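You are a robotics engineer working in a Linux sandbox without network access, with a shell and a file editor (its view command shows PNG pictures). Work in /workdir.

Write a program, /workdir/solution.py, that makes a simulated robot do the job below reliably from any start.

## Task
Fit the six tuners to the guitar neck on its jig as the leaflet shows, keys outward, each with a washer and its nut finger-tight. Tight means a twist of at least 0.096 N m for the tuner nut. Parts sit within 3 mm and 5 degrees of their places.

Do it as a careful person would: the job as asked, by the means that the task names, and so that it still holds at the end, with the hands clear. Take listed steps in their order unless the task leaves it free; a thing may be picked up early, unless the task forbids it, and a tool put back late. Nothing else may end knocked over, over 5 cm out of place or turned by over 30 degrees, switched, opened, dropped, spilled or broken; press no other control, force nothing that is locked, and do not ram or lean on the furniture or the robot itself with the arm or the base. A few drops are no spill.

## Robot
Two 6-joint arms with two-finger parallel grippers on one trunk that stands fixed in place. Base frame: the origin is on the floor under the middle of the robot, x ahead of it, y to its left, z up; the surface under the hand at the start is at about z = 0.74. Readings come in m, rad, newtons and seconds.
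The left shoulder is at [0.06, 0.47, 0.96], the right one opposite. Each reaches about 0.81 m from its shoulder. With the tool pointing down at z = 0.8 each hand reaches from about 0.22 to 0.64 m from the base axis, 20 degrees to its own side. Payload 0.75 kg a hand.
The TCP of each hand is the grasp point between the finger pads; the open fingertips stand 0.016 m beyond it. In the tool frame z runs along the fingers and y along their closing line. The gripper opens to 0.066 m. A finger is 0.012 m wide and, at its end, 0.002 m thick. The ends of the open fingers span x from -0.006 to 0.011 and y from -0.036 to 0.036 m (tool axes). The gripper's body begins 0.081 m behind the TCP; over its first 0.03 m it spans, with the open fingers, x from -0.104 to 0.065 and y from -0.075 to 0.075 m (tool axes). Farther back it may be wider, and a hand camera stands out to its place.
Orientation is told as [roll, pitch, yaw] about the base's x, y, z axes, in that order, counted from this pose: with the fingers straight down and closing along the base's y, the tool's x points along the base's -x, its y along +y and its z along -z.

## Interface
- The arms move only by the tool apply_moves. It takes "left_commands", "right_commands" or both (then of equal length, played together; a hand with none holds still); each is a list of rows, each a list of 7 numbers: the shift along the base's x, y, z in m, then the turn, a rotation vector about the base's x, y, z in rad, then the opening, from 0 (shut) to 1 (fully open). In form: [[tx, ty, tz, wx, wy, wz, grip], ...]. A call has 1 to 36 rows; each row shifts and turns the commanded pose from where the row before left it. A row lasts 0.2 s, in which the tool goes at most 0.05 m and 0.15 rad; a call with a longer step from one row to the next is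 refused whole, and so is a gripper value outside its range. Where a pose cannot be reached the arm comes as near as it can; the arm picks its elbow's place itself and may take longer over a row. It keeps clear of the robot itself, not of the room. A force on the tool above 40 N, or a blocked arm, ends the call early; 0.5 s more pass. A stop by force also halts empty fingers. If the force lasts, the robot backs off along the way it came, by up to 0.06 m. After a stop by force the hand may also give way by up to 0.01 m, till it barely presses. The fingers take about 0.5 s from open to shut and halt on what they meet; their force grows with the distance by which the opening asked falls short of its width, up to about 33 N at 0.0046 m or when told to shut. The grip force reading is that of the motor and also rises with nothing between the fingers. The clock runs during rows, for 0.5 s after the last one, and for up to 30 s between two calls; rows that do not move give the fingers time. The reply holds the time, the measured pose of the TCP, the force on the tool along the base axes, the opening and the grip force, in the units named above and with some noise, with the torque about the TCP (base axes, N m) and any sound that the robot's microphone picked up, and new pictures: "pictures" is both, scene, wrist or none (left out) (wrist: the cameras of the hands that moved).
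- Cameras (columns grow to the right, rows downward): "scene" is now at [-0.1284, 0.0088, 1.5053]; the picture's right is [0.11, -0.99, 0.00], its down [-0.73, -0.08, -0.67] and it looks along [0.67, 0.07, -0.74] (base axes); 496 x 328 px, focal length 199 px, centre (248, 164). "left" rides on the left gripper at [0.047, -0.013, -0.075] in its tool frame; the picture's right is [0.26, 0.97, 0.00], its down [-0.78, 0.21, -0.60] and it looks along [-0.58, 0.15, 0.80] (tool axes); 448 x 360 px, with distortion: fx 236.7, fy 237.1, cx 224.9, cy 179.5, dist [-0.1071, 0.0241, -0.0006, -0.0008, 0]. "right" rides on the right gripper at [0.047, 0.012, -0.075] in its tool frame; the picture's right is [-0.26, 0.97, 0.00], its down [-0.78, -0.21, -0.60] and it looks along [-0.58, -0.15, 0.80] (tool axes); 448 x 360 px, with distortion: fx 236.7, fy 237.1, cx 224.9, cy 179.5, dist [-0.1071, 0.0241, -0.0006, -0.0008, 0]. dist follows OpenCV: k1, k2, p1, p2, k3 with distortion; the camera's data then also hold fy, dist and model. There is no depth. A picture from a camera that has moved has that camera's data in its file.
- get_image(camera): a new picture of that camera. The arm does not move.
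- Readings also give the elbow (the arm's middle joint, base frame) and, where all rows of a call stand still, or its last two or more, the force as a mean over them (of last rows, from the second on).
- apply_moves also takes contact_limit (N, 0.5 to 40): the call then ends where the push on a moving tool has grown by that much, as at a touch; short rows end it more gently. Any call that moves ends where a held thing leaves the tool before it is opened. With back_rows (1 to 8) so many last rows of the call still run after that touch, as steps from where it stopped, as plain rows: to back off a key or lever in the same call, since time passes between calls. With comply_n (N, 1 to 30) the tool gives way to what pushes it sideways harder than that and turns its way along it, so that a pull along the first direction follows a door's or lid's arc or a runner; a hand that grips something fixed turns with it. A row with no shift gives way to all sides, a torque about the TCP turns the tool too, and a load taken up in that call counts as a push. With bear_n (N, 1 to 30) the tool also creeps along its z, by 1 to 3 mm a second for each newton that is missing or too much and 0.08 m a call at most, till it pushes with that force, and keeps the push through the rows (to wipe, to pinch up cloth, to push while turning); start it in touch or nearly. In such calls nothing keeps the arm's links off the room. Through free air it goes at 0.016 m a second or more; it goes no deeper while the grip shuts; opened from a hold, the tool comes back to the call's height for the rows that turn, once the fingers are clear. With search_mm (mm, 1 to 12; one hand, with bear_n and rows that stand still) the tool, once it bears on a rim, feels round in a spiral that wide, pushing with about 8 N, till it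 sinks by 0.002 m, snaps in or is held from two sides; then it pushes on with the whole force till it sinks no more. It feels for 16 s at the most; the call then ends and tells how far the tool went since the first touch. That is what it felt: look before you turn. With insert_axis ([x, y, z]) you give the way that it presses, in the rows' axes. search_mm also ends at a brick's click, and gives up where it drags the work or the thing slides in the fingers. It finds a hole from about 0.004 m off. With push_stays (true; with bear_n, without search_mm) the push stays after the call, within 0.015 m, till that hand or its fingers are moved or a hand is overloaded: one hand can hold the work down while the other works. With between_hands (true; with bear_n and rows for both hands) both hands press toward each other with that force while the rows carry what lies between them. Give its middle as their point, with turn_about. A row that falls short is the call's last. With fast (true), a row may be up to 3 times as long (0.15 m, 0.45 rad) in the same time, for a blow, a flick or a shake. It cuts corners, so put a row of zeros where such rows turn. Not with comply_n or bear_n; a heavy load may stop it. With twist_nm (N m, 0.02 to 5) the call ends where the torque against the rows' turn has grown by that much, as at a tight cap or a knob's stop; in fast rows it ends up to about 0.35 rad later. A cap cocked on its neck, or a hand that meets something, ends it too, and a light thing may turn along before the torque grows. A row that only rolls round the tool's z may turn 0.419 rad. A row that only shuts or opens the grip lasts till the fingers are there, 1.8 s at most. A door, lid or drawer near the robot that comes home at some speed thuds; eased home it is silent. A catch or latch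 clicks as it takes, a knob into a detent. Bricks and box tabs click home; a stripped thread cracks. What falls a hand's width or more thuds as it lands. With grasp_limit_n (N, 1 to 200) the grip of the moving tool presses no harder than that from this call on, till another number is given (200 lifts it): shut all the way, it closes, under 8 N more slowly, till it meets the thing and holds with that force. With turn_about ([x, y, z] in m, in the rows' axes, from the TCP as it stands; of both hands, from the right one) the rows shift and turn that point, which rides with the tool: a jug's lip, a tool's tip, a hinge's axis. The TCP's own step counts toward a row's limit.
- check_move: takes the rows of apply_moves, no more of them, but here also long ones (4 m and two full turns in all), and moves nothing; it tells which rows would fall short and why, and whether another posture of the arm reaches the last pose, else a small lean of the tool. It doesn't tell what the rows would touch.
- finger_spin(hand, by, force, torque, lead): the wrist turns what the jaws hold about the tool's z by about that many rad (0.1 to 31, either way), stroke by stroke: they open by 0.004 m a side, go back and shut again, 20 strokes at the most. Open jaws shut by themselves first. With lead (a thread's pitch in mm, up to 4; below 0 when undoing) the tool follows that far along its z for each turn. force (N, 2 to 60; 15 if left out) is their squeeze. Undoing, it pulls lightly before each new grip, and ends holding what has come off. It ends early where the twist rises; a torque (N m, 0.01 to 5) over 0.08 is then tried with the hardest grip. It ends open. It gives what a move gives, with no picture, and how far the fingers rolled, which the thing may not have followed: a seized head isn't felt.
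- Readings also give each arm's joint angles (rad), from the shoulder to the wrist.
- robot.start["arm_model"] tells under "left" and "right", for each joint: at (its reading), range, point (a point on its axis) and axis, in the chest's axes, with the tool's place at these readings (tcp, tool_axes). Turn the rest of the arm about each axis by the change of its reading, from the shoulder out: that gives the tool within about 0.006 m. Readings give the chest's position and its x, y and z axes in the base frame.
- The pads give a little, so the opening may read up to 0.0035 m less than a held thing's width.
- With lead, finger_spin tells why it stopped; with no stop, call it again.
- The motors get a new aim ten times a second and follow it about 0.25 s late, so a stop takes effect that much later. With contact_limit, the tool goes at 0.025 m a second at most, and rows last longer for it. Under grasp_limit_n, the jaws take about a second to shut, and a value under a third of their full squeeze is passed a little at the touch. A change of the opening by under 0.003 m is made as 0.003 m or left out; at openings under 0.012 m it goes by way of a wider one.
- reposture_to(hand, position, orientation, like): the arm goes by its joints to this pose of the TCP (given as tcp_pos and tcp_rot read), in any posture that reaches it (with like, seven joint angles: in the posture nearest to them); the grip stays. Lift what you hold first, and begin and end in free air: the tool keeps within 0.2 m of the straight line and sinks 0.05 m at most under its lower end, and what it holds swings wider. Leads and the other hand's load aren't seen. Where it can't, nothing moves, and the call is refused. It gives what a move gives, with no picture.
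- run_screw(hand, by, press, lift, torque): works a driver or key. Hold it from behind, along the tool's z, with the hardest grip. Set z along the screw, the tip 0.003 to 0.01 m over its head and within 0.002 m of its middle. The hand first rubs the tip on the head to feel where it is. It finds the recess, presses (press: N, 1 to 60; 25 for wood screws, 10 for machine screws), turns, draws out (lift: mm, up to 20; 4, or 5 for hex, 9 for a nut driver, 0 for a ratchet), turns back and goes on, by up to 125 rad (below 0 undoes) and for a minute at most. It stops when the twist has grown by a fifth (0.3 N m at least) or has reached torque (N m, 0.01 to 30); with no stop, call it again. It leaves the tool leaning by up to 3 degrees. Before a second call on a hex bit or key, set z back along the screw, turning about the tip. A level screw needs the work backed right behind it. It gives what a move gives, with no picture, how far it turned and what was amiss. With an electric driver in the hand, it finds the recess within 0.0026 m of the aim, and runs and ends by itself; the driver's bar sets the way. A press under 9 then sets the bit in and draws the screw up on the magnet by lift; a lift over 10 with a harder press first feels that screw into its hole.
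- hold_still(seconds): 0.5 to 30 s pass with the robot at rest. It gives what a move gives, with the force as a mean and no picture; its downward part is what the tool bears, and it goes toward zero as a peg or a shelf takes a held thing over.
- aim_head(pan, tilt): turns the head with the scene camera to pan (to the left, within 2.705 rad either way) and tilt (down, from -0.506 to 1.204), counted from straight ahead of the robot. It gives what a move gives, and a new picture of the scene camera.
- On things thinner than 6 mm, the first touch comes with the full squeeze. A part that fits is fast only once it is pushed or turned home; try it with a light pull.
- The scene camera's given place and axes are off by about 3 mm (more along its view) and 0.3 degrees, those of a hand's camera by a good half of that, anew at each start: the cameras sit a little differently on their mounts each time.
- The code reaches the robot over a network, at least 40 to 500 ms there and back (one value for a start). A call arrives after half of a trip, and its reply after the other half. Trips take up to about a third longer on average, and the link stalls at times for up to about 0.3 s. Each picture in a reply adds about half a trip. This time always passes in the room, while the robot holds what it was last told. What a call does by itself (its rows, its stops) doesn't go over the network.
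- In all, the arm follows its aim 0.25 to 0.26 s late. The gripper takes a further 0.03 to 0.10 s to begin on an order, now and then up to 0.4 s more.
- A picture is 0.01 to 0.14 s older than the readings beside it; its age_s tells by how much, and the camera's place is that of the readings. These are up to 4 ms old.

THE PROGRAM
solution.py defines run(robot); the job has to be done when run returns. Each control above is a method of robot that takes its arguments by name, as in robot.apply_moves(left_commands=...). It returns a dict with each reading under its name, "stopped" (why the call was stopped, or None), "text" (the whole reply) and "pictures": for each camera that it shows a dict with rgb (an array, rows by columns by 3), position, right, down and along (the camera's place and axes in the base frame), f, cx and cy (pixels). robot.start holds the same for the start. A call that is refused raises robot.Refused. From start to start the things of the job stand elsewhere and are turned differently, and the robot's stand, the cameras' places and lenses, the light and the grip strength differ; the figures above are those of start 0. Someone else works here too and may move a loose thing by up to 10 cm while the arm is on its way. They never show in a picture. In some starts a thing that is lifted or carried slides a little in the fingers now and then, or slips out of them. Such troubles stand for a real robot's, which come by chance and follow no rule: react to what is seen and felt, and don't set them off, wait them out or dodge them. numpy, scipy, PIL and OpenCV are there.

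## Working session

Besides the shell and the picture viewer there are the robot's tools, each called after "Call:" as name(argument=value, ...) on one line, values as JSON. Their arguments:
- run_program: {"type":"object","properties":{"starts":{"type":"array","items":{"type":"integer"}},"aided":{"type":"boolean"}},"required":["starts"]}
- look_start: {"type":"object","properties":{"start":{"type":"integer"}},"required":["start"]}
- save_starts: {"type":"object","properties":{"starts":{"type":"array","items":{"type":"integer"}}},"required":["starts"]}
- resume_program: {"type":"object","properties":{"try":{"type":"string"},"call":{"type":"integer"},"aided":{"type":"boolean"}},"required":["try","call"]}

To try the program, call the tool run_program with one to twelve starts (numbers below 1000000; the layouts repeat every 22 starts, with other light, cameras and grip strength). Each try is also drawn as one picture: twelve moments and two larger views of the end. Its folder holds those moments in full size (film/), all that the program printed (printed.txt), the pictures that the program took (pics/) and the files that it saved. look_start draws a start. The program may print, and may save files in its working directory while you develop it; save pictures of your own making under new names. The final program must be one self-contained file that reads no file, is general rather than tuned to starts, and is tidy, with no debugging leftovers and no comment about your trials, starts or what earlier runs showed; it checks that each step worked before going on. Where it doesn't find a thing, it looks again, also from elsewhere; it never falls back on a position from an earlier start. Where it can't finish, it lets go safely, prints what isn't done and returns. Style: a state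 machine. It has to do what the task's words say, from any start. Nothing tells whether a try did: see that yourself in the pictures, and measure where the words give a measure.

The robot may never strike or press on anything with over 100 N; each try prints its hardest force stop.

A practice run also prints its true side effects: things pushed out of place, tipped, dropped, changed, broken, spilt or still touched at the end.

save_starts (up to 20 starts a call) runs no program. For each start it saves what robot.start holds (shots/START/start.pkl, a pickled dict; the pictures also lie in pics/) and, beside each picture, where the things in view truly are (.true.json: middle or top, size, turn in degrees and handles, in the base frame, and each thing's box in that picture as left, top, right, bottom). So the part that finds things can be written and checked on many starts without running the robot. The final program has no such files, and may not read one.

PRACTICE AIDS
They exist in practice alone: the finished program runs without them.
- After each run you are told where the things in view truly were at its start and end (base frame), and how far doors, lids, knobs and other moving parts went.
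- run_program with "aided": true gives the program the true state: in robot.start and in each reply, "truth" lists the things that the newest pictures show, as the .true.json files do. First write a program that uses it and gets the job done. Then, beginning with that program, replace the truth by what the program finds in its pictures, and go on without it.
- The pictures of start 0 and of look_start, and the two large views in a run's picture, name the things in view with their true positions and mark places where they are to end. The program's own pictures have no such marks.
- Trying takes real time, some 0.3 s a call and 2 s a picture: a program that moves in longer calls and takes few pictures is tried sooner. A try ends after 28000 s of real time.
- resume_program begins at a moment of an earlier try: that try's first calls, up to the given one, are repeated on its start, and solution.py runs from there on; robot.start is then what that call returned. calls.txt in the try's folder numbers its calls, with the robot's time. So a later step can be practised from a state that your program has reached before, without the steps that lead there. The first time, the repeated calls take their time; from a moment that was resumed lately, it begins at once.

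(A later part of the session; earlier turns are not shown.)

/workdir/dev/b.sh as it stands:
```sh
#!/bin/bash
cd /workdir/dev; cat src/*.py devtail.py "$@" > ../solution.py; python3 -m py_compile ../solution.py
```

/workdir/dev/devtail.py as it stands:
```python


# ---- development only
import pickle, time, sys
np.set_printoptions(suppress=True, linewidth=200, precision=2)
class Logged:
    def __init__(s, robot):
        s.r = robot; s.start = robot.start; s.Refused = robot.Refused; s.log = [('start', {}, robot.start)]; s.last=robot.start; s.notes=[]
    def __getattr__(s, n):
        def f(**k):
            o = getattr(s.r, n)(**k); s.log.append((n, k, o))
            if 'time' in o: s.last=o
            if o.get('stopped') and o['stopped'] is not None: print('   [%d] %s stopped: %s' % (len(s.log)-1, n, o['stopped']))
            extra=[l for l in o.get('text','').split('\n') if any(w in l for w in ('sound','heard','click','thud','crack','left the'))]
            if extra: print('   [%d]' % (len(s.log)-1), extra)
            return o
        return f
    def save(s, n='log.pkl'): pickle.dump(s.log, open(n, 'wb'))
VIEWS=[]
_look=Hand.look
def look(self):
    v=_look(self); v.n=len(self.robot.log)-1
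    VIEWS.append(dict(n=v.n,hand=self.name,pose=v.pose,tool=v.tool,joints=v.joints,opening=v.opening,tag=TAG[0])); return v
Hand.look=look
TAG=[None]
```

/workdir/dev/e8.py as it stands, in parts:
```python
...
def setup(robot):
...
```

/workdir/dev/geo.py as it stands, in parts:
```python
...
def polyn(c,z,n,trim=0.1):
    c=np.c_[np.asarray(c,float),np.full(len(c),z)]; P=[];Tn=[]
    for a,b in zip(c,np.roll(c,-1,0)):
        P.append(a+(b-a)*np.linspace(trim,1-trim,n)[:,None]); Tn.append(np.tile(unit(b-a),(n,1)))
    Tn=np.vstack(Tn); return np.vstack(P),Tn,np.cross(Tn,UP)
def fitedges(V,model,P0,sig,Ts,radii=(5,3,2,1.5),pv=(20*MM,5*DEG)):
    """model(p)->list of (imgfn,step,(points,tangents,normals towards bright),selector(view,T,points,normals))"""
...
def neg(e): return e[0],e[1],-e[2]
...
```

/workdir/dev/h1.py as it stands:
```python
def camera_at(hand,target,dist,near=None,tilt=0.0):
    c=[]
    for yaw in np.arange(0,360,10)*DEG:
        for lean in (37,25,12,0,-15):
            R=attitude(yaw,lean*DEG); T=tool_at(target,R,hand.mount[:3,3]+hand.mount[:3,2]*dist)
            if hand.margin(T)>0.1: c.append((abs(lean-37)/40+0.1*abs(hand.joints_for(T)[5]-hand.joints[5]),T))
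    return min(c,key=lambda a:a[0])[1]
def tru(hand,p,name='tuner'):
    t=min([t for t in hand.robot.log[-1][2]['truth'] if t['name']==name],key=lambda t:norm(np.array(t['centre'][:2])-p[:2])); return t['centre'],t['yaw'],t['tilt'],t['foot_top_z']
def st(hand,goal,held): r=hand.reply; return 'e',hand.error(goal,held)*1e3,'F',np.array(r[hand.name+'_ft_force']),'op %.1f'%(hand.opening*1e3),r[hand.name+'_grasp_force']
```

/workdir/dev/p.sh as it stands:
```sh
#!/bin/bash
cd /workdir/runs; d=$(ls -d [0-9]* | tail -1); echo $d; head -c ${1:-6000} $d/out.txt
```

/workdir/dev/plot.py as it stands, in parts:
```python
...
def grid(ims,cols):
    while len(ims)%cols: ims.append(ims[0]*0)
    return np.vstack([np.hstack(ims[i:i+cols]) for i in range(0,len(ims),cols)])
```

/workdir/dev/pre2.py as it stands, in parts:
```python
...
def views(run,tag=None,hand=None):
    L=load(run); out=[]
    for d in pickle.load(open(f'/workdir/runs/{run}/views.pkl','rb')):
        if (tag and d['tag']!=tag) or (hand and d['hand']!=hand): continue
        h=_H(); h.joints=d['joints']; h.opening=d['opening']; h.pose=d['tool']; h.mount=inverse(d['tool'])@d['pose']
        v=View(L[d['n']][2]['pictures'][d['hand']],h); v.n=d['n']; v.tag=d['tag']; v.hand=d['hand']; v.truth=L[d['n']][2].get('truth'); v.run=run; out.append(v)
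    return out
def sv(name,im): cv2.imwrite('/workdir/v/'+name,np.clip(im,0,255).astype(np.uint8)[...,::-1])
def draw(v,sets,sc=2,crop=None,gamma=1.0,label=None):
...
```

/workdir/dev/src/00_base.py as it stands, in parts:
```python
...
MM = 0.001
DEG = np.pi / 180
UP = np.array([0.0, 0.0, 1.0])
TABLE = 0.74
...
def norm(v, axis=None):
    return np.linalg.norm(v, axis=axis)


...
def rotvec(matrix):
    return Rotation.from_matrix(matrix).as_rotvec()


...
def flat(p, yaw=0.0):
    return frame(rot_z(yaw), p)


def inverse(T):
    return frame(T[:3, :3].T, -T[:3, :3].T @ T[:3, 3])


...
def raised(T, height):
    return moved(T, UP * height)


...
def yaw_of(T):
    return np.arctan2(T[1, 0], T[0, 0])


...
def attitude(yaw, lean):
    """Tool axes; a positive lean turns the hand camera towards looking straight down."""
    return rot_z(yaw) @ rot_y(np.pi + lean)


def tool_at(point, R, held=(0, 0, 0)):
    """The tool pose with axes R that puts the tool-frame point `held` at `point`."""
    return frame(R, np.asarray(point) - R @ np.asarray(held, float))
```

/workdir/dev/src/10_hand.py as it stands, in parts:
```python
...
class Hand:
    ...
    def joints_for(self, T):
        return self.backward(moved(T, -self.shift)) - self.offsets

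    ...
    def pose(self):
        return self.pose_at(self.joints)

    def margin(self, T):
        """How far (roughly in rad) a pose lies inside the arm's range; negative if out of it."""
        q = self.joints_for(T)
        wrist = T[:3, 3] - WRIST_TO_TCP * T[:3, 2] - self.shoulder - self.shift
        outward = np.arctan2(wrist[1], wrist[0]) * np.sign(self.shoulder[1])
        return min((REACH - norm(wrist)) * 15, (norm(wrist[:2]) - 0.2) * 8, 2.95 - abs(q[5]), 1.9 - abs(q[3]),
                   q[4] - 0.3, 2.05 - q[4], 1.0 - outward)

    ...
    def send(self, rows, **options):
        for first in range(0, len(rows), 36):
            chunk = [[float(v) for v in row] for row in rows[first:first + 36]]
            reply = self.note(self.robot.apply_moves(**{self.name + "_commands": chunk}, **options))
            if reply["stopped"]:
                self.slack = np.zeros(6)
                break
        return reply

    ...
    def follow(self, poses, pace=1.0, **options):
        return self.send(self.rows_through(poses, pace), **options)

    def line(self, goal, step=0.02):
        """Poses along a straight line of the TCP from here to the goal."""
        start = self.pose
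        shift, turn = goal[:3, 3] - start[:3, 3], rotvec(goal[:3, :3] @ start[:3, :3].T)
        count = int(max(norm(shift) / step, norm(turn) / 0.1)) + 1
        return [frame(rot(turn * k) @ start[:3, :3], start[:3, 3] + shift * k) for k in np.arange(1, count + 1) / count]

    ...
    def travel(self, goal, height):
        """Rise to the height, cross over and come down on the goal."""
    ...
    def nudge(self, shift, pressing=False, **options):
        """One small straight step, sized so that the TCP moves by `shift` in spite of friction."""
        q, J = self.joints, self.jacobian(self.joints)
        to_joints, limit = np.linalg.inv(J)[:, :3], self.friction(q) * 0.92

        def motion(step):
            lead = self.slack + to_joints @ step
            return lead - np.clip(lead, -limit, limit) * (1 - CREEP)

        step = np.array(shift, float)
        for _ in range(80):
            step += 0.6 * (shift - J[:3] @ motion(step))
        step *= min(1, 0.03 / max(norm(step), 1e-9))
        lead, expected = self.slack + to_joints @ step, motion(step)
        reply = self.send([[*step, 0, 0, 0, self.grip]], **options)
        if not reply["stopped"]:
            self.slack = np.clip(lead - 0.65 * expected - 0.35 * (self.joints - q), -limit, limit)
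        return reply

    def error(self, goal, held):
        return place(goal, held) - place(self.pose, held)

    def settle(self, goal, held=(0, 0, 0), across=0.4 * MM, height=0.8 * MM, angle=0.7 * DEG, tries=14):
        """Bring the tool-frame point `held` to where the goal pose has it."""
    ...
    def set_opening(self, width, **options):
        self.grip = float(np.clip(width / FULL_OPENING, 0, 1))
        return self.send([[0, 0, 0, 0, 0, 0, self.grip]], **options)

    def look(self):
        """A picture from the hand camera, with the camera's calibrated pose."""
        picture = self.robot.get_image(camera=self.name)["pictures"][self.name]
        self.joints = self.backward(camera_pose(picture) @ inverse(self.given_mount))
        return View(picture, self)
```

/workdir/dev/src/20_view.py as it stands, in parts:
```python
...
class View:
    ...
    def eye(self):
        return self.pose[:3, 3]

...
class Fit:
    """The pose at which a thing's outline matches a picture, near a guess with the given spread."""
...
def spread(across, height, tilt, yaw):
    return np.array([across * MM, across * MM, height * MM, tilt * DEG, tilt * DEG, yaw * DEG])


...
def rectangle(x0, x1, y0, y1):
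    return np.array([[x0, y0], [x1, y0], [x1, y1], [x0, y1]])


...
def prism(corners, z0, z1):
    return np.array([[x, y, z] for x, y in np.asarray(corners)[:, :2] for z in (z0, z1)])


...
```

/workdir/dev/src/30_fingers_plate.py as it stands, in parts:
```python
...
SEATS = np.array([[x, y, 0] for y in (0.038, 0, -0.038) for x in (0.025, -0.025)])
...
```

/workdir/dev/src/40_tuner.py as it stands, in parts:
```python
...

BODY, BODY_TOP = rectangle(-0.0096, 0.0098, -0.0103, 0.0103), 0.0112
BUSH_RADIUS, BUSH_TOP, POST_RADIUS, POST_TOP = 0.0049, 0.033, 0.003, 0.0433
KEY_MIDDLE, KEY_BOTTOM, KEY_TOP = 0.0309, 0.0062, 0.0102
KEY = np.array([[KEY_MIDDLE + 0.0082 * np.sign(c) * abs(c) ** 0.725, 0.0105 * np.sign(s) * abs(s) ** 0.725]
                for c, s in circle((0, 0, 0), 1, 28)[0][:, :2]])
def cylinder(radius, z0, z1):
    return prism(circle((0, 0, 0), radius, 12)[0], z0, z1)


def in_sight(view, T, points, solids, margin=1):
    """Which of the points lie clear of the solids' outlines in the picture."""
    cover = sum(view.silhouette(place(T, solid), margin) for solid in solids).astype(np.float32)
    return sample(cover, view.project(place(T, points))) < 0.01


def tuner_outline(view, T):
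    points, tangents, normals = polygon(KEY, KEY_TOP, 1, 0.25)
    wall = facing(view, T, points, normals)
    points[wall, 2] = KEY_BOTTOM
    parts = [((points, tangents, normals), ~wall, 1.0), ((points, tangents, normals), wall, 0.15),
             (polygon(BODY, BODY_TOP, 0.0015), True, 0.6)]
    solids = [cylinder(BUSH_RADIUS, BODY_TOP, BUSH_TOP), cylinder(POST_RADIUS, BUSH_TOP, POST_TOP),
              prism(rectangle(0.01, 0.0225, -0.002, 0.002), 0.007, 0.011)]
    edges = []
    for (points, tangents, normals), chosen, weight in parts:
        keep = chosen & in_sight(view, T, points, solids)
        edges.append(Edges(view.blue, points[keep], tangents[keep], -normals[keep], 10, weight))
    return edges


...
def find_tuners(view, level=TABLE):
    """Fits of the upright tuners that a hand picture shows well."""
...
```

View /workdir/v/t.png

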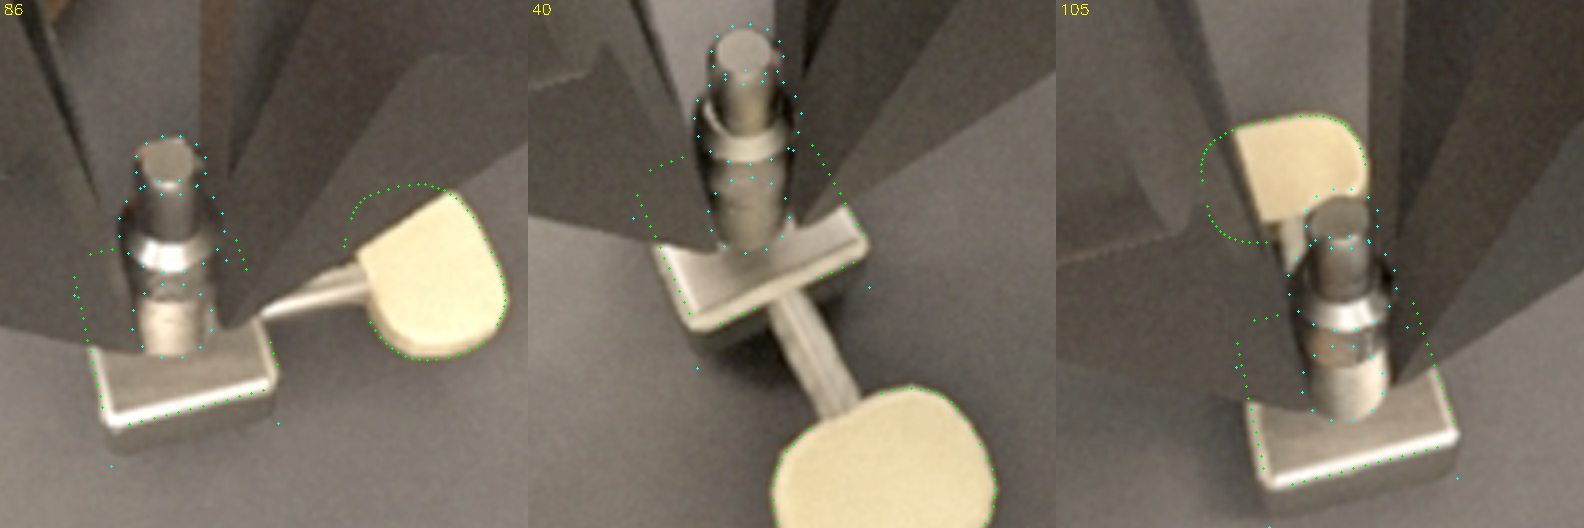

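```bash
cd /workdir/dev; python3 - <<'E'
s=open('src/10_hand.py').read()
s=s.replace('''        for first in range(0, len(rows), 36):
            chunk = [[float(v) for v in row] for row in rows[first:first + 36]]
            reply''','''        rows = np.array(rows, float)
        rows[:, :6] = np.diff(np.round(np.cumsum(rows[:, :6], 0), 4), axis=0, prepend=0)
        for first in range(0, len(rows), 36):
            chunk = rows[first:first + 36].tolist()
            reply''')
s=s.replace("        step *= min(1, 0.03 / max(norm(step), 1e-9))\n","        step = np.round(step * min(1, 0.03 / max(norm(step), 1e-9)), 4)\n")
open('src/10_hand.py','w').write(s)
E
cat > f4.py <<'E'
@dev
def run(robot):
    H,park,plate=setup(robot); hand=H['right']; rng=np.random.default_rng(1)
    c=np.array([0.3855,-0.389,0.755])
    def orbit(hand,tag,c,n,zmin,off,leans):
        TAG[0]=tag; P=[]
        for _ in range(5000):
            R=attitude(rng.uniform(-np.pi,np.pi),rng.uniform(*leans)); T=tool_at(c,R,np.array([-0.55,0,0.83])*rng.uniform(*off))
            if T[2,3]>zmin and hand.margin(T)>0.05 and len(P)<n: P.append(T)
        for T in sorted(P,key=lambda T:hand.joints_for(T)[5]): hand.travel(T,0.83); hand.hold=robot.hold_still(seconds=0.5); hand.look()
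    orbit(hand,'tuner',c,16,0.80,(0.04,0.1),(-0.5,0.3)); orbit(hand,'tuner',c,4,0.80,(0.04,0.07),(0.4,0.7))
    v=hand.look(); T=min(find_tuners(v),key=lambda f:norm(f.pose[:2,3]-c[:2])).pose; T=flat([*T[:2,3],TABLE],yaw_of(T)); G=np.array([0.003,0,0.013])
    def pinch(name,T,p,az,op):
        g=T@tool_at(p,attitude(az*DEG,0),G)
        if hand.margin(g)<0.05: g=T@tool_at(p,attitude(az*DEG+np.pi,0),G)
        hand.set_opening(op); hand.travel(raised(g,0.02),0.82); hand.follow(hand.line(g,0.005)); hand.settle(g,G); TAG[0]=name
        for lim in (4,200):
            hand.set_opening(0,grasp_limit_n=lim); hand.send([[0]*6+[0]]*3); print(name,lim,*st(hand,g,G))
        hand.look(); hand.set_opening(op); hand.follow(hand.line(raised(g,0.045)))
    pinch('body y',T,[0,0,0.006],0,0.034); pinch('key y',T,[0.031,0,0.007],0,0.034); pinch('body x',T,[0,0.0085,0.006],90,0.034); pinch('bush',T,[0,0,0.02],0,0.03); pinch('thread',T,[0,0,0.030],0,0.03); pinch('post',T,[0,0,0.039],0,0.03)
    B=flat([0.4555,-0.2641,0.74],-97*DEG)
    pinch('washer',B,[-0.051,0,0.0205],0,0.027); pinch('nut',B,[0.051,0,0.0235],90,0.025)
E
./b.sh e8.py h1.py f4.py
```

```text
(no output)
```

Call:
run_program(starts=[7], aided=true)

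```text
start 7: the program ran to its end; ended at 318 s after 208 calls; force stops 0; side effects: none; picture: runs/019_start7/film.png
truly, at the start (base frame, m): guitar neck middle [0.248, 0.327, 0.754], turned -87.0 degrees; tuner middle [0.549, -0.098, 0.762], turned -51.0 degrees; fibre washer middle [0.427, -0.203, 0.761], turned -97.0 degrees; tuner middle [0.401, -0.385, 0.762], turned 83.0 degrees; fibre washer middle [0.461, -0.207, 0.761], turned -97.0 degrees; tuner middle [0.337, -0.317, 0.762], turned -59.0 degrees; fibre washer middle [0.495, -0.211, 0.761], turned -97.0 degrees; tuner middle [0.335, -0.176, 0.762], turned 41.0 degrees; fibre washer middle [0.423, -0.237, 0.761], turned -97.0 degrees; tuner middle [0.64, -0.169, 0.762], turned 9.0 degrees; fibre washer middle [0.457, -0.241, 0.761], turned -97.0 degrees; tuner middle [0.282, -0.406, 0.762], turned -30.0 degrees; tuner nut middle [0.419, -0.271, 0.763], turned -97.0 degrees; tuner nut middle [0.453, -0.275, 0.763], turned -97.0 degrees; tuner nut middle [0.487, -0.278, 0.763], turned -97.0 degrees; tuner nut middle [0.415, -0.304, 0.763], turned -97.0 degrees
truly, at the end (base frame, m): guitar neck middle [0.248, 0.327, 0.754], turned -87.0 degrees; tuner middle [0.549, -0.098, 0.762], turned -51.0 degrees; fibre washer middle [0.427, -0.203, 0.761], turned -97.0 degrees; tuner middle [0.402, -0.387, 0.762], turned 76.0 degrees; fibre washer middle [0.461, -0.207, 0.761], turned -97.0 degrees; tuner middle [0.337, -0.317, 0.762], turned -59.0 degrees; fibre washer middle [0.495, -0.211, 0.761], turned -97.0 degrees; tuner middle [0.335, -0.176, 0.762], turned 41.0 degrees; fibre washer middle [0.423, -0.237, 0.761], turned -97.0 degrees; tuner middle [0.64, -0.169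, 0.762], turned 9.0 degrees; fibre washer middle [0.457, -0.241, 0.761], turned -97.0 degrees; tuner middle [0.282, -0.406, 0.762], turned -30.0 degrees; fibre washer middle [0.491, -0.245, 0.761], turned -97.0 degrees; tuner nut middle [0.419, -0.271, 0.763], turned -97.0 degrees; tuner nut middle [0.453, -0.275, 0.763], turned -97.0 degrees; tuner nut middle [0.415, -0.304, 0.763], turned -97.0 degrees
```

```bash
/workdir/dev/p.sh
```

```text
019_start7
plate [394.88 -40.13 757.  ] -0.39705716308999106 0.6747003194270719
body y 4 e [0.56 0.79 0.05] F [3.9 1.8 0.8] op 21.7 4.5
body y 200 e [0.44 1.25 0.04] F [3.3 1.2 1. ] op 21.1 21.8
key y 4 e [-0.98 -1.17  0.17] F [-7.1 -1.1  2.5] op 20.8 4.1
key y 200 e [-1.19 -0.71  0.25] F [-7.5 -2.2  2.5] op 20.1 22.3
body x 4 e [1.08 1.44 0.85] F [0.5 0.  5.2] op 19.8 4.8
body x 200 e [1.06 1.48 0.83] F [0.6 0.  4.9] op 18.9 22.2
bush 4 e [-1.46 -0.42  0.45] F [-0.5  0.2  1.2] op 8.1 14.1
bush 200 e [-1.56 -0.52  0.45] F [-1.8 -0.3  1.3] op 8.1 14.1
thread 4 e [-1.06  0.94  0.13] F [-6.6 -1.7  1.8] op 8.7 5.1
thread 200 e [-1.36  0.85 -0.17] F [-3.4 -0.6  2.1] op 8.7 5.3
post 4 e [-2.06  0.52 -0.49] F [-1.7 -0.3 -0.6] op 5.3 4.5
post 200 e [-1.68  0.01 -0.59] F [-5.2 -0.2  1.6] op 4.7 23.0
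washer 4 e [ 0.33 -0.08 -0.39] F [7.8 4.4 0.9] op 17.4 5.0
washer 200 e [ 0.43 -0.08 -0.49] F [ 7.8  3.8 -0.1] op 16.7 23.1
nut 4 e [ 0.49 -0.29 -0.06] F [-3.6 -2.6  0.2] op 13.9 5.1
nut 200 e [ 0.18 -0.46 -0.27] F [-2.5 -1.7  1. ] op 13.3 23.0
```

```bash
cd /workdir/dev; cat > c16.py <<'E'
from geo import *
V=views('019_start7','tuner')
T0=min(find_tuners(V[-1]),key=lambda f:norm(f.pose[:2,3]-[0.3855,-0.389])).pose; T0=flat([*T0[:2,3],0.74],yaw_of(T0))
solids=[cylinder(0.0052, 0.011, BUSH_TOP), cylinder(0.0032, BUSH_TOP, POST_TOP),prism(rectangle(0.01, 0.0225, -0.002, 0.002), 0.007, 0.011)]
def model(p):
    e=2/p['ke']; p={k:v*MM for k,v in p.items()}; a=(np.arange(28))*2*np.pi/28
    key=lambda g:np.c_[p['kx']+(p['ka']+g)*np.sign(np.cos(a))*abs(np.cos(a))**e,(p['kb']+g)*np.sign(np.sin(a))*abs(np.sin(a))**e]
    body=lambda g:rectangle(-0.01-g,0.01+g,-0.011-g,0.011+g)
    vis=lambda f:lambda v,T,pt,n:f(v,T,pt,n)&in_sight(v,T,pt,solids)
    b=lambda v:v.blue
    return [(b,10,neg(polyn(key(0),p['kt'],2,0.25)),vis(away)),(b,10,neg(polyn(key(p['kg']),p['kz'],2,0.25)),vis(toward)),
      (b,10,neg(polyn(body(p['gf']),p['zf'],12,0.15)),vis(away)),(b,10,neg(polyn(body(p['gn']),p['zn'],12,0.15)),vis(toward))]
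P0=dict(kx=31,ka=8.2,kb=10.5,ke=2.76,kt=10.2,kg=0,kz=7,gf=-0.5,zf=11.2,gn=-0.5,zn=10.5)
P,Ts,pts=fitedges(V,model,P0,dict(ke=1),[T0]*len(V),radii=(4,3,2,2,1.5),pv=(0.35*MM,0.05*DEG))
for v,T in zip(V,Ts): d=v.eye-T[:3,3]; print(round(np.arccos(d[2]/norm(d))/DEG),end=' ')
o=np.argsort([-norm((v.eye-T[:3,3])[:2])/(v.eye[2]-0.74) for v,T in zip(V,Ts)])
sv('t.png',grid([draw(V[i],[pts[i]],4,(Ts[i][:3,3]+UP*0.018+Ts[i][:3,0]*0.012,50),gamma=0.7) for i in o[[0,1,2,3,5,7,9,11]]],4))
E
python3 c16.py | cut -c1-200
```

```text
kx 30.64(0.05), ka 8.34(0.04), kb 10.63(0.04), ke 2.76(0.04), kt 11.14(0.23), kg -0.21(0.04), kz 10.89(0.23), gf -0.47(0.05), zf 11.09(0.23), gn -0.31(0.03), zn 11.79(0.25)
med px 0.12531104772466198 [85, 81, 74, 80, 80, 80, 83, 89, 82, 78, 79, 80, 79, 81, 75, 74, 94, 94, 92, 95, 95]
   [ 385.42 -389.01  738.97] [-0.  0.  0.] -7.72
   [ 384.43 -387.73  737.96] [-0.   -0.01 -0.  ] -7.7
   [ 385.11 -388.69  740.17] [ 0.01 -0.01  0.  ] -7.71
   [ 385.16 -388.02  739.08] [-0.01 -0.   -0.  ] -7.72
   [ 385.45 -388.83  739.96] [-0.  0.  0.] -7.72
   [ 385.46 -389.21  740.15] [ 0.   -0.01  0.  ] -7.71
   [ 385.41 -389.02  740.14] [ 0.   -0.01  0.  ] -7.7
   [ 386.01 -388.38  739.86] [-0.  0.  0.] -8.03
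   [ 385.64 -388.48  740.21] [-0.   -0.01 -0.  ] -7.72
   [ 385.88 -388.68  739.77] [ 0.    0.01 -0.  ] -7.71
   [ 385.73 -388.63  740.18] [-0. -0. -0.] -7.72
   [ 385.92 -388.68  740.12] [ 0.  0. -0.] -7.71
   [ 385.88 -388.5   740.37] [-0.01 -0.01 -0.  ] -7.72
   [ 385.88 -388.94  739.72] [ 0.  0. -0.] -7.71
   [ 385.9  -388.75  740.04] [ 0.01  0.   -0.  ] -7.72
   [ 385.73 -388.91  740.07] [ 0.    0.01 -0.  ] -7.71
   [ 385.7  -389.19  740.01] [ 0. -0.  0.] -7.37
   [ 385.49 -388.65  740.68] [-0. -0. -0.] -7.72
   [ 385.79 -388.46  739.86] [-0.  0.  0.] -7.73
   [ 385.95 -388.76  739.31] [ 0.  0. -0.] -7.69
   [ 385.95 -388.87  739.35] [ 0.  0. -0.] -7.35
24 37 48 38 20 30 20 16 34 22 36 28 50 21 46 53 3 5 8 4 4 
```

View /workdir/v/t.png

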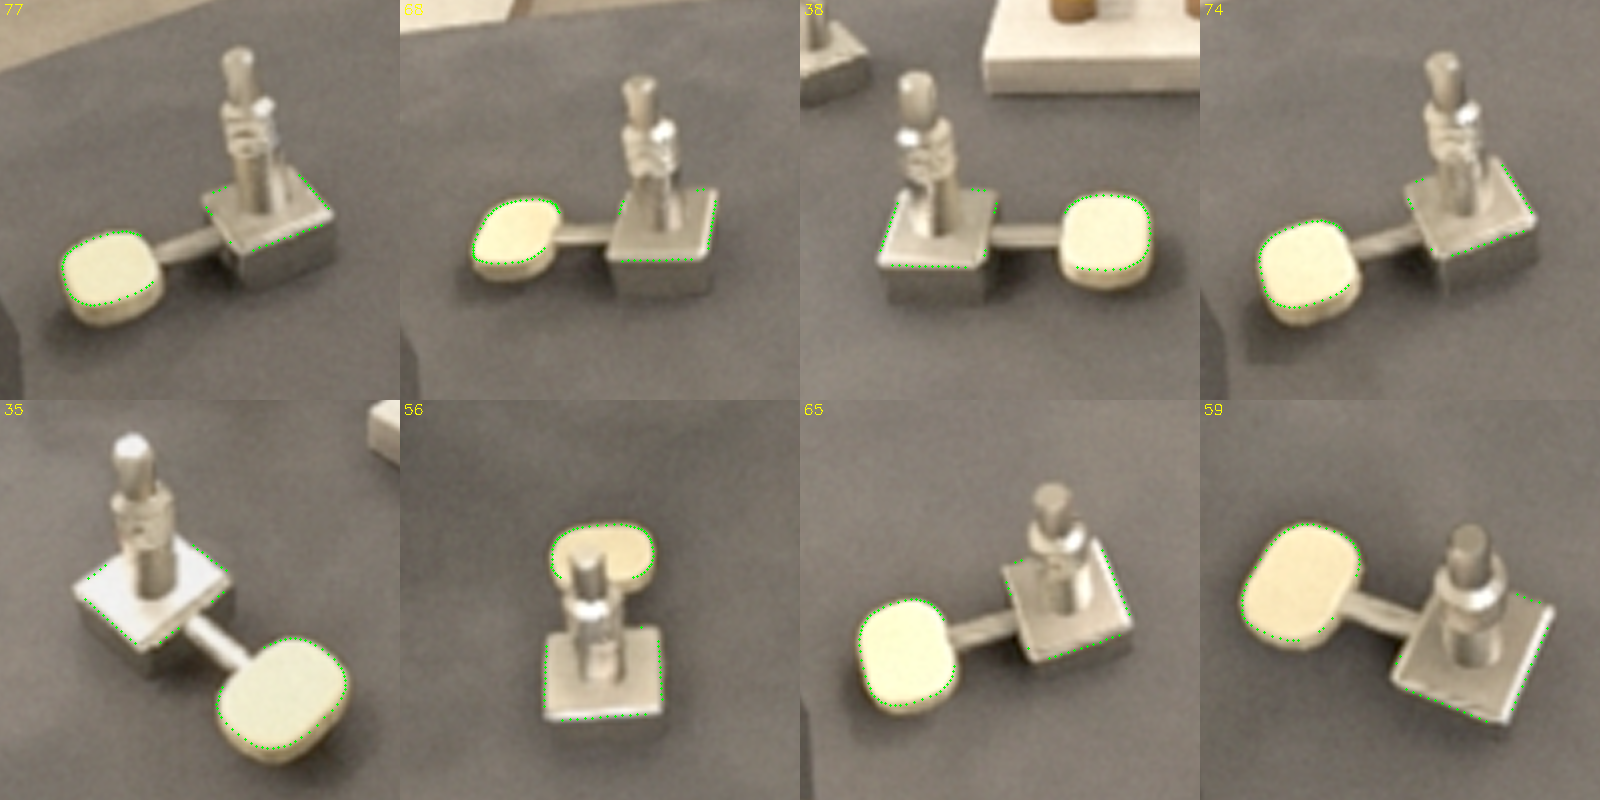

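```bash
cd /workdir/dev; python3 - <<'E'
s=open('src/40_tuner.py').read()
s=s.replace("rectangle(-0.0096, 0.0098, -0.0103, 0.0103), 0.0112","rectangle(-0.0096, 0.0096, -0.0106, 0.0106), 0.0114")
s=s.replace("KEY_MIDDLE, KEY_BOTTOM, KEY_TOP = 0.0309, 0.0062, 0.0102","KEY_MIDDLE, KEY_TOP = 0.0307, 0.011").replace("0.0082 * np.sign","0.0083 * np.sign").replace("0.0105 * np.sign","0.01055 * np.sign")
s=s.replace("    points[wall, 2] = KEY_BOTTOM\n","").replace("wall, 0.15)","wall, 0.3)")
open('src/40_tuner.py','w').write(s)
E
cat > f5.py <<'E'
def near_truth(hand,p):
    return min([t for t in hand.robot.log[-1][2]['truth'] if t['name']=='tuner'],key=lambda t:norm(np.array(t['centre'][:2])-p[:2]))
@dev
def run(robot):
    H,park,plate=setup(robot); hand=H['right']; rng=np.random.default_rng(2); G=np.array([0.003,0,0.008]); c=np.array([0.3855,-0.389,0.755]); h=0.025
    for trial in range(24):
        TAG[0]='find'; hand.set_opening(0.066); hand.travel(camera_at(hand,c,0.17),0.83); v=hand.look(); T=min(find_tuners(v),key=lambda f:norm(f.pose[:2,3]-c[:2])).pose
        T=flat([*T[:2,3],TABLE],yaw_of(T)); lean=(0,20,-20)[trial%3]
        while True:
            s=rng.integers(6); S=plate@flat(SEATS[s],0 if SEATS[s][0]>0 else np.pi); az=rng.uniform(100,260)
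            g=tool_at([0,0,h],attitude(az*DEG,lean*DEG),G)
            if min(hand.margin(T@g),hand.margin(S@g),hand.margin(raised(S@g,0.05)),hand.margin(raised(T@g,0.05)))>0.08: break
        TAG[0]='pick'; hand.set_opening(0.03); hand.travel(raised(T@g,0.025),0.83); v=hand.look(); f=Fit(v,tuner_outline,T,spread(3,0.3,0.1,5)); T=flat([*f.pose[:2,3],TABLE],yaw_of(f.pose))
        hand.follow(hand.line(T@g,0.008)); hand.settle(T@g,G); hand.set_opening(0)
        TAG[0]='held0'; v=hand.look(); f=Fit(v,tuner_outline,T,spread(2,0.1,0.5,2),(4,2.5,1.5,1.5)); held=inverse(hand.pose)@f.pose; n0=len(robot.log)
        hand.travel(raised(S@inverse(held),0.005),0.83); foot=held[:3,3]
        for k in range(6):
            TAG[0]='held'; v=hand.look(); f=Fit(v,tuner_outline,hand.pose@held,spread(1,0.2,1,2),(4,2.5,1.5,1.5)); d=inverse(hand.pose@held)@f.pose
            if k==0: held0=held; held=held@d; dd=d
            pf=Fit(v,plate_outline,plate,spread(1,1,0.1,0.1),(3,2,1.5)); S2=pf.pose@inverse(plate)@S; goal=S2@inverse(held); foot=held[:3,3]
            w=rotvec(goal[:3,:3]@hand.pose[:3,:3].T)
            if abs(w[2])<0.5*DEG and norm(w[:2])<2*DEG: break
            hand.follow(hand.line(raised(goal,0.004)))
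        ok=hand.settle(raised(goal,0.0015),foot,across=0.2*MM,height=0.9*MM,angle=9,tries=40); e=-S[:3,:3].T@hand.error(goal,foot); w=rotvec(goal[:3,:3]@hand.pose[:3,:3].T)
        mode='drop' if trial%2 else 'step'; TAG[0]='hover'; hand.look(); e2=[]
        if mode=='step':
            for k in range(3):
                er=hand.error(goal,foot); hand.nudge(np.r_[er[:2]*0.7,-0.0015]); e2.append((-S[:3,:3].T@hand.error(goal,foot)*1e3).round(1))
        hand.set_opening(0.022); TAG[0]='let'; hand.look(); t=near_truth(hand,S[:3,3]); good=t['tilt']<=2 and t['foot_top_z'][0]<0.753
        print(trial,mode,lean,round(az),'n',len(robot.log)-n0,f.count,'d',dd[:3,3]*1e3,'e',e*1e3,'w',w/DEG,*e2,t['tilt'],t['foot_top_z'],'OK' if good else 'BAD')
        hand.follow(hand.line(raised(goal,-0.003))); hand.set_opening(0); T=flat([*c[:2],TABLE],yaw_of(T)); hand.travel(raised(T@g,0.004),0.83); hand.set_opening(0.03)
E
./b.sh e8.py h1.py f5.py
```

```text
(no output)
```

Call:
run_program(starts=[7], aided=true)

```text
start 7: the program ran to its end; ended at 1401 s after 978 calls; force stops 0; side effects: none; picture: runs/020_start7/film.png
truly, at the start (base frame, m): guitar neck middle [0.248, 0.327, 0.754], turned -87.0 degrees; tuner middle [0.549, -0.098, 0.762], turned -51.0 degrees; fibre washer middle [0.427, -0.203, 0.761], turned -97.0 degrees; tuner middle [0.401, -0.385, 0.762], turned 83.0 degrees; fibre washer middle [0.461, -0.207, 0.761], turned -97.0 degrees; tuner middle [0.337, -0.317, 0.762], turned -59.0 degrees; fibre washer middle [0.495, -0.211, 0.761], turned -97.0 degrees; tuner middle [0.335, -0.176, 0.762], turned 41.0 degrees; fibre washer middle [0.423, -0.237, 0.761], turned -97.0 degrees; tuner middle [0.64, -0.169, 0.762], turned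 9.0 degrees; fibre washer middle [0.457, -0.241, 0.761], turned -97.0 degrees; tuner middle [0.282, -0.406, 0.762], turned -30.0 degrees; tuner nut middle [0.419, -0.271, 0.763], turned -97.0 degrees; tuner nut middle [0.453, -0.275, 0.763], turned -97.0 degrees; tuner nut middle [0.487, -0.278, 0.763], turned -97.0 degrees; tuner nut middle [0.415, -0.304, 0.763], turned -97.0 degrees
truly, at the end (base frame, m): guitar neck middle [0.248, 0.327, 0.754], turned -87.0 degrees; tuner middle [0.549, -0.098, 0.762], turned -51.0 degrees; fibre washer middle [0.427, -0.203, 0.761], turned -97.0 degrees; tuner middle [0.4, -0.386, 0.762], turned 93.0 degrees; fibre washer middle [0.461, -0.207, 0.761], turned -97.0 degrees; tuner middle [0.337, -0.317, 0.762], turned -59.0 degrees; tuner middle [0.335, -0.176, 0.762], turned 41.0 degrees; fibre washer middle [0.423, -0.237, 0.761], turned -97.0 degrees; tuner middle [0.64, -0.169, 0.762], turned 9.0 degrees; tuner middle [0.282, -0.406, 0.762], turned -30.0 degrees; tuner nut middle [0.419, -0.271, 0.763], turned -97.0 degrees; tuner nut middle [0.487, -0.278, 0.763], turned -97.0 degrees; tuner nut middle [0.415, -0.304, 0.763], turned -97.0 degrees; tuner nut middle [0.449, -0.308, 0.763], turned -97.0 degrees; tuner nut middle [0.483, -0.312, 0.763], turned -97.0 degrees; peg board middle [0.455, -0.258, 0.752], turned -97.0 degrees
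```

```bash
/workdir/dev/p.sh
```

```text
020_start7
plate [394.69 -40.16 757.  ] -0.38655331973217655 0.6750695602621483
0 step 0 148 n 17 52 d [-0.13 -0.07 -0.01] e [-0.12 -0.08  1.28] w [ 0.15 -0.01 -0.16] [-1.2 -1.4  0.8] [-0.7 -0.9  0.1] [-0.6 -0.9 -0.2] 11 [0.747, 0.799] BAD
1 drop 20 109 n 10 30 d [ 0.03  0.14 -0.  ] e [-0.06 -0.13  1.17] w [-0.12 -0.12  0.43] 0 [0.752, 0.795] OK
2 step -20 144 n 37 48 d [-0.05 -0.34  0.  ] e [-0.08 -0.13  1.36] w [ 0.29 -0.12  0.35] [-0.1 -0.4 -0.2] [ 0.5 -0.4 -3.1] [ 0.6 -0.3 -4.5] 0 [0.752, 0.795] OK
3 drop 0 124 n 9 43 d [-0.07 -0.04 -0.02] e [-0.13 -0.11  1.23] w [ 0.45 -0.14 -0.1 ] 0 [0.752, 0.795] OK
4 step 20 130 n 26 60 d [ 0.1  -0.4  -0.03] e [0.1  0.05 2.07] w [ 0.65 -0.43  0.46] [0.8 1.4 0.1] [ 0.7  1.2 -2. ] [ 0.7  1.1 -2.4] 0 [0.752, 0.795] OK
5 drop -20 155 n 23 59 d [-0.25  0.06 -0.04] e [0.1  0.13 1.7 ] w [-0.27  0.19 -0.26] 9 [0.753, 0.799] BAD
6 step 0 243 n 13 50 d [-0.07  0.37 -0.01] e [ 0.13 -0.12  1.26] w [ 1.27 -0.83 -0.34] [-0.7 -0.9 -0.1] [-0.5  0.4 -2.3] [-0.3  0.3 -4. ] 0 [0.752, 0.795] OK
7 drop 20 248 n 24 46 d [-0.1   0.22  0.01] e [ 0.05 -0.15  1.41] w [ 0.83 -0.52 -0.42] 0 [0.752, 0.795] OK
8 step -20 117 n 22 54 d [-0.27 -0.1   0.01] e [-0.09 -0.08  1.86] w [-0.23  0.18  0.04] [ 1.2 -0.2 -0.4] [ 1.2 -1.  -1.2] [ 1.2 -1.2 -2.7] 0 [0.752, 0.795] OK
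9 drop 0 117 n 39 52 d [-0.06 -0.01 -0.01] e [-0.02  0.16  1.66] w [ 0.49 -1.03  0.37] 0 [0.752, 0.795] OK
10 step 20 135 n 34 62 d [ 0.15 -0.18 -0.03] e [0.11 0.06 0.98] w [ 0.13 -0.24  0.23] [ 0.2 -0.  -0.8] [ 0.4  1.4 -1. ] [ 0.5  1.1 -3.1] 0 [0.752, 0.795] OK
11 drop -20 244 n 16 57 d [0.05 0.57 0.03] e [-0.16 -0.08  1.43] w [-0.46 -0.04  0.47] 0 [0.752, 0.795] OK
12 step 0 256 n 26 53 d [-0.01 -0.05 -0.05] e [-0.14 -0.11  1.22] w [ 1.32 -0.96 -0.  ] [-1.4  1.3 -2.1] [-1.5  1.2 -3.9] [-1.3  1.2 -4.2] 0 [0.752, 0.795] OK
13 drop 20 131 n 25 59 d [ 0.05 -0.04 -0.02] e [-0.05  0.08  1.1 ] w [ 0.74 -1.26 -0.19] 0 [0.752, 0.795] OK
14 step -20 129 n 24 51 d [-0.15 -0.25  0.04] e [-0.14  0.13  1.24] w [ 1.19 -0.54 -0.51] [ 0.7  0.4 -0.9] [ 0.6 -0.2 -1.6] [ 0.6 -0.7 -3.6] 0 [0.752, 0.795] OK
15 drop 0 172 n 18 64 d [-0.24  0.13 -0.06] e [ 0.16 -0.1   1.41] w [-0.59  0.39 -0.16] 15 [0.747, 0.801] BAD
16 step 20 136 n 29 42 d [-0.02  0.03 -0.01] e [-0.05 -0.08  1.11] w [ 1.03 -0.64 -0.39] [ 0.4  0.2 -0.8] [ 0.7  0.1 -3.7] [ 0.7  0.1 -3.8] 0 [0.752, 0.795] OK
17 drop -20 107 n 27 58 d [-0.09  0.01 -0.02] e [0.09 0.15 1.57] w [ 0.95 -1.25 -0.4 ] 0 [0.752, 0.795] OK
18 step 0 248 n 15 57 d [-0.14  0.02 -0.02] e [-0.13  0.01  1.17] w [ 1.28 -1.35  0.36] [0.6 1.9 1.5] [-0.6  1.2 -1.1] [-0.6  0.9 -2.5] 0 [0.752, 0.795] OK
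19 drop 20 118 n 10 36 d [-0.05  0.12  0.01] e [0.01 0.02 1.41] w [ 1.44 -0.99 -0.6 ] 0 [0.752, 0.795] OK
20 step -20 109 n 22 55 d [-0.04 -0.02 -0.02] e [-0.08 -0.07  1.23] w [ 0.63 -1.05 -0.36] [ 0.7 -0.  -1.5] [ 0.8 -0.4 -3.3] [ 0.7 -0.1 -4.4] 0 [0.752, 0.795] OK
21 drop 0 171 n 14 49 d [-0.15 -0.16 -0.05] e [ 0.01 -0.06  1.42] w [ 1.17 -0.35 -0.14] 0 [0.752, 0.795] OK
22 step 20 101 n 26 36 d [-0.03 -0.26  0.01] e [0.01 0.12 0.82] w [-0.74  0.34  0.6 ] [1.  1.5 0.5] [ 1.3  1.5 -0.4] [ 0.3  0.6 -1.7] 0 [0.752, 0.795] OK
23 drop -20 124 n 20 54 d [-0.19 -0.13  0.01] e [-0.02  0.02  2.33] w [ 0.95 -0.65 -0.13] 0 [0.752, 0.795] OK
```

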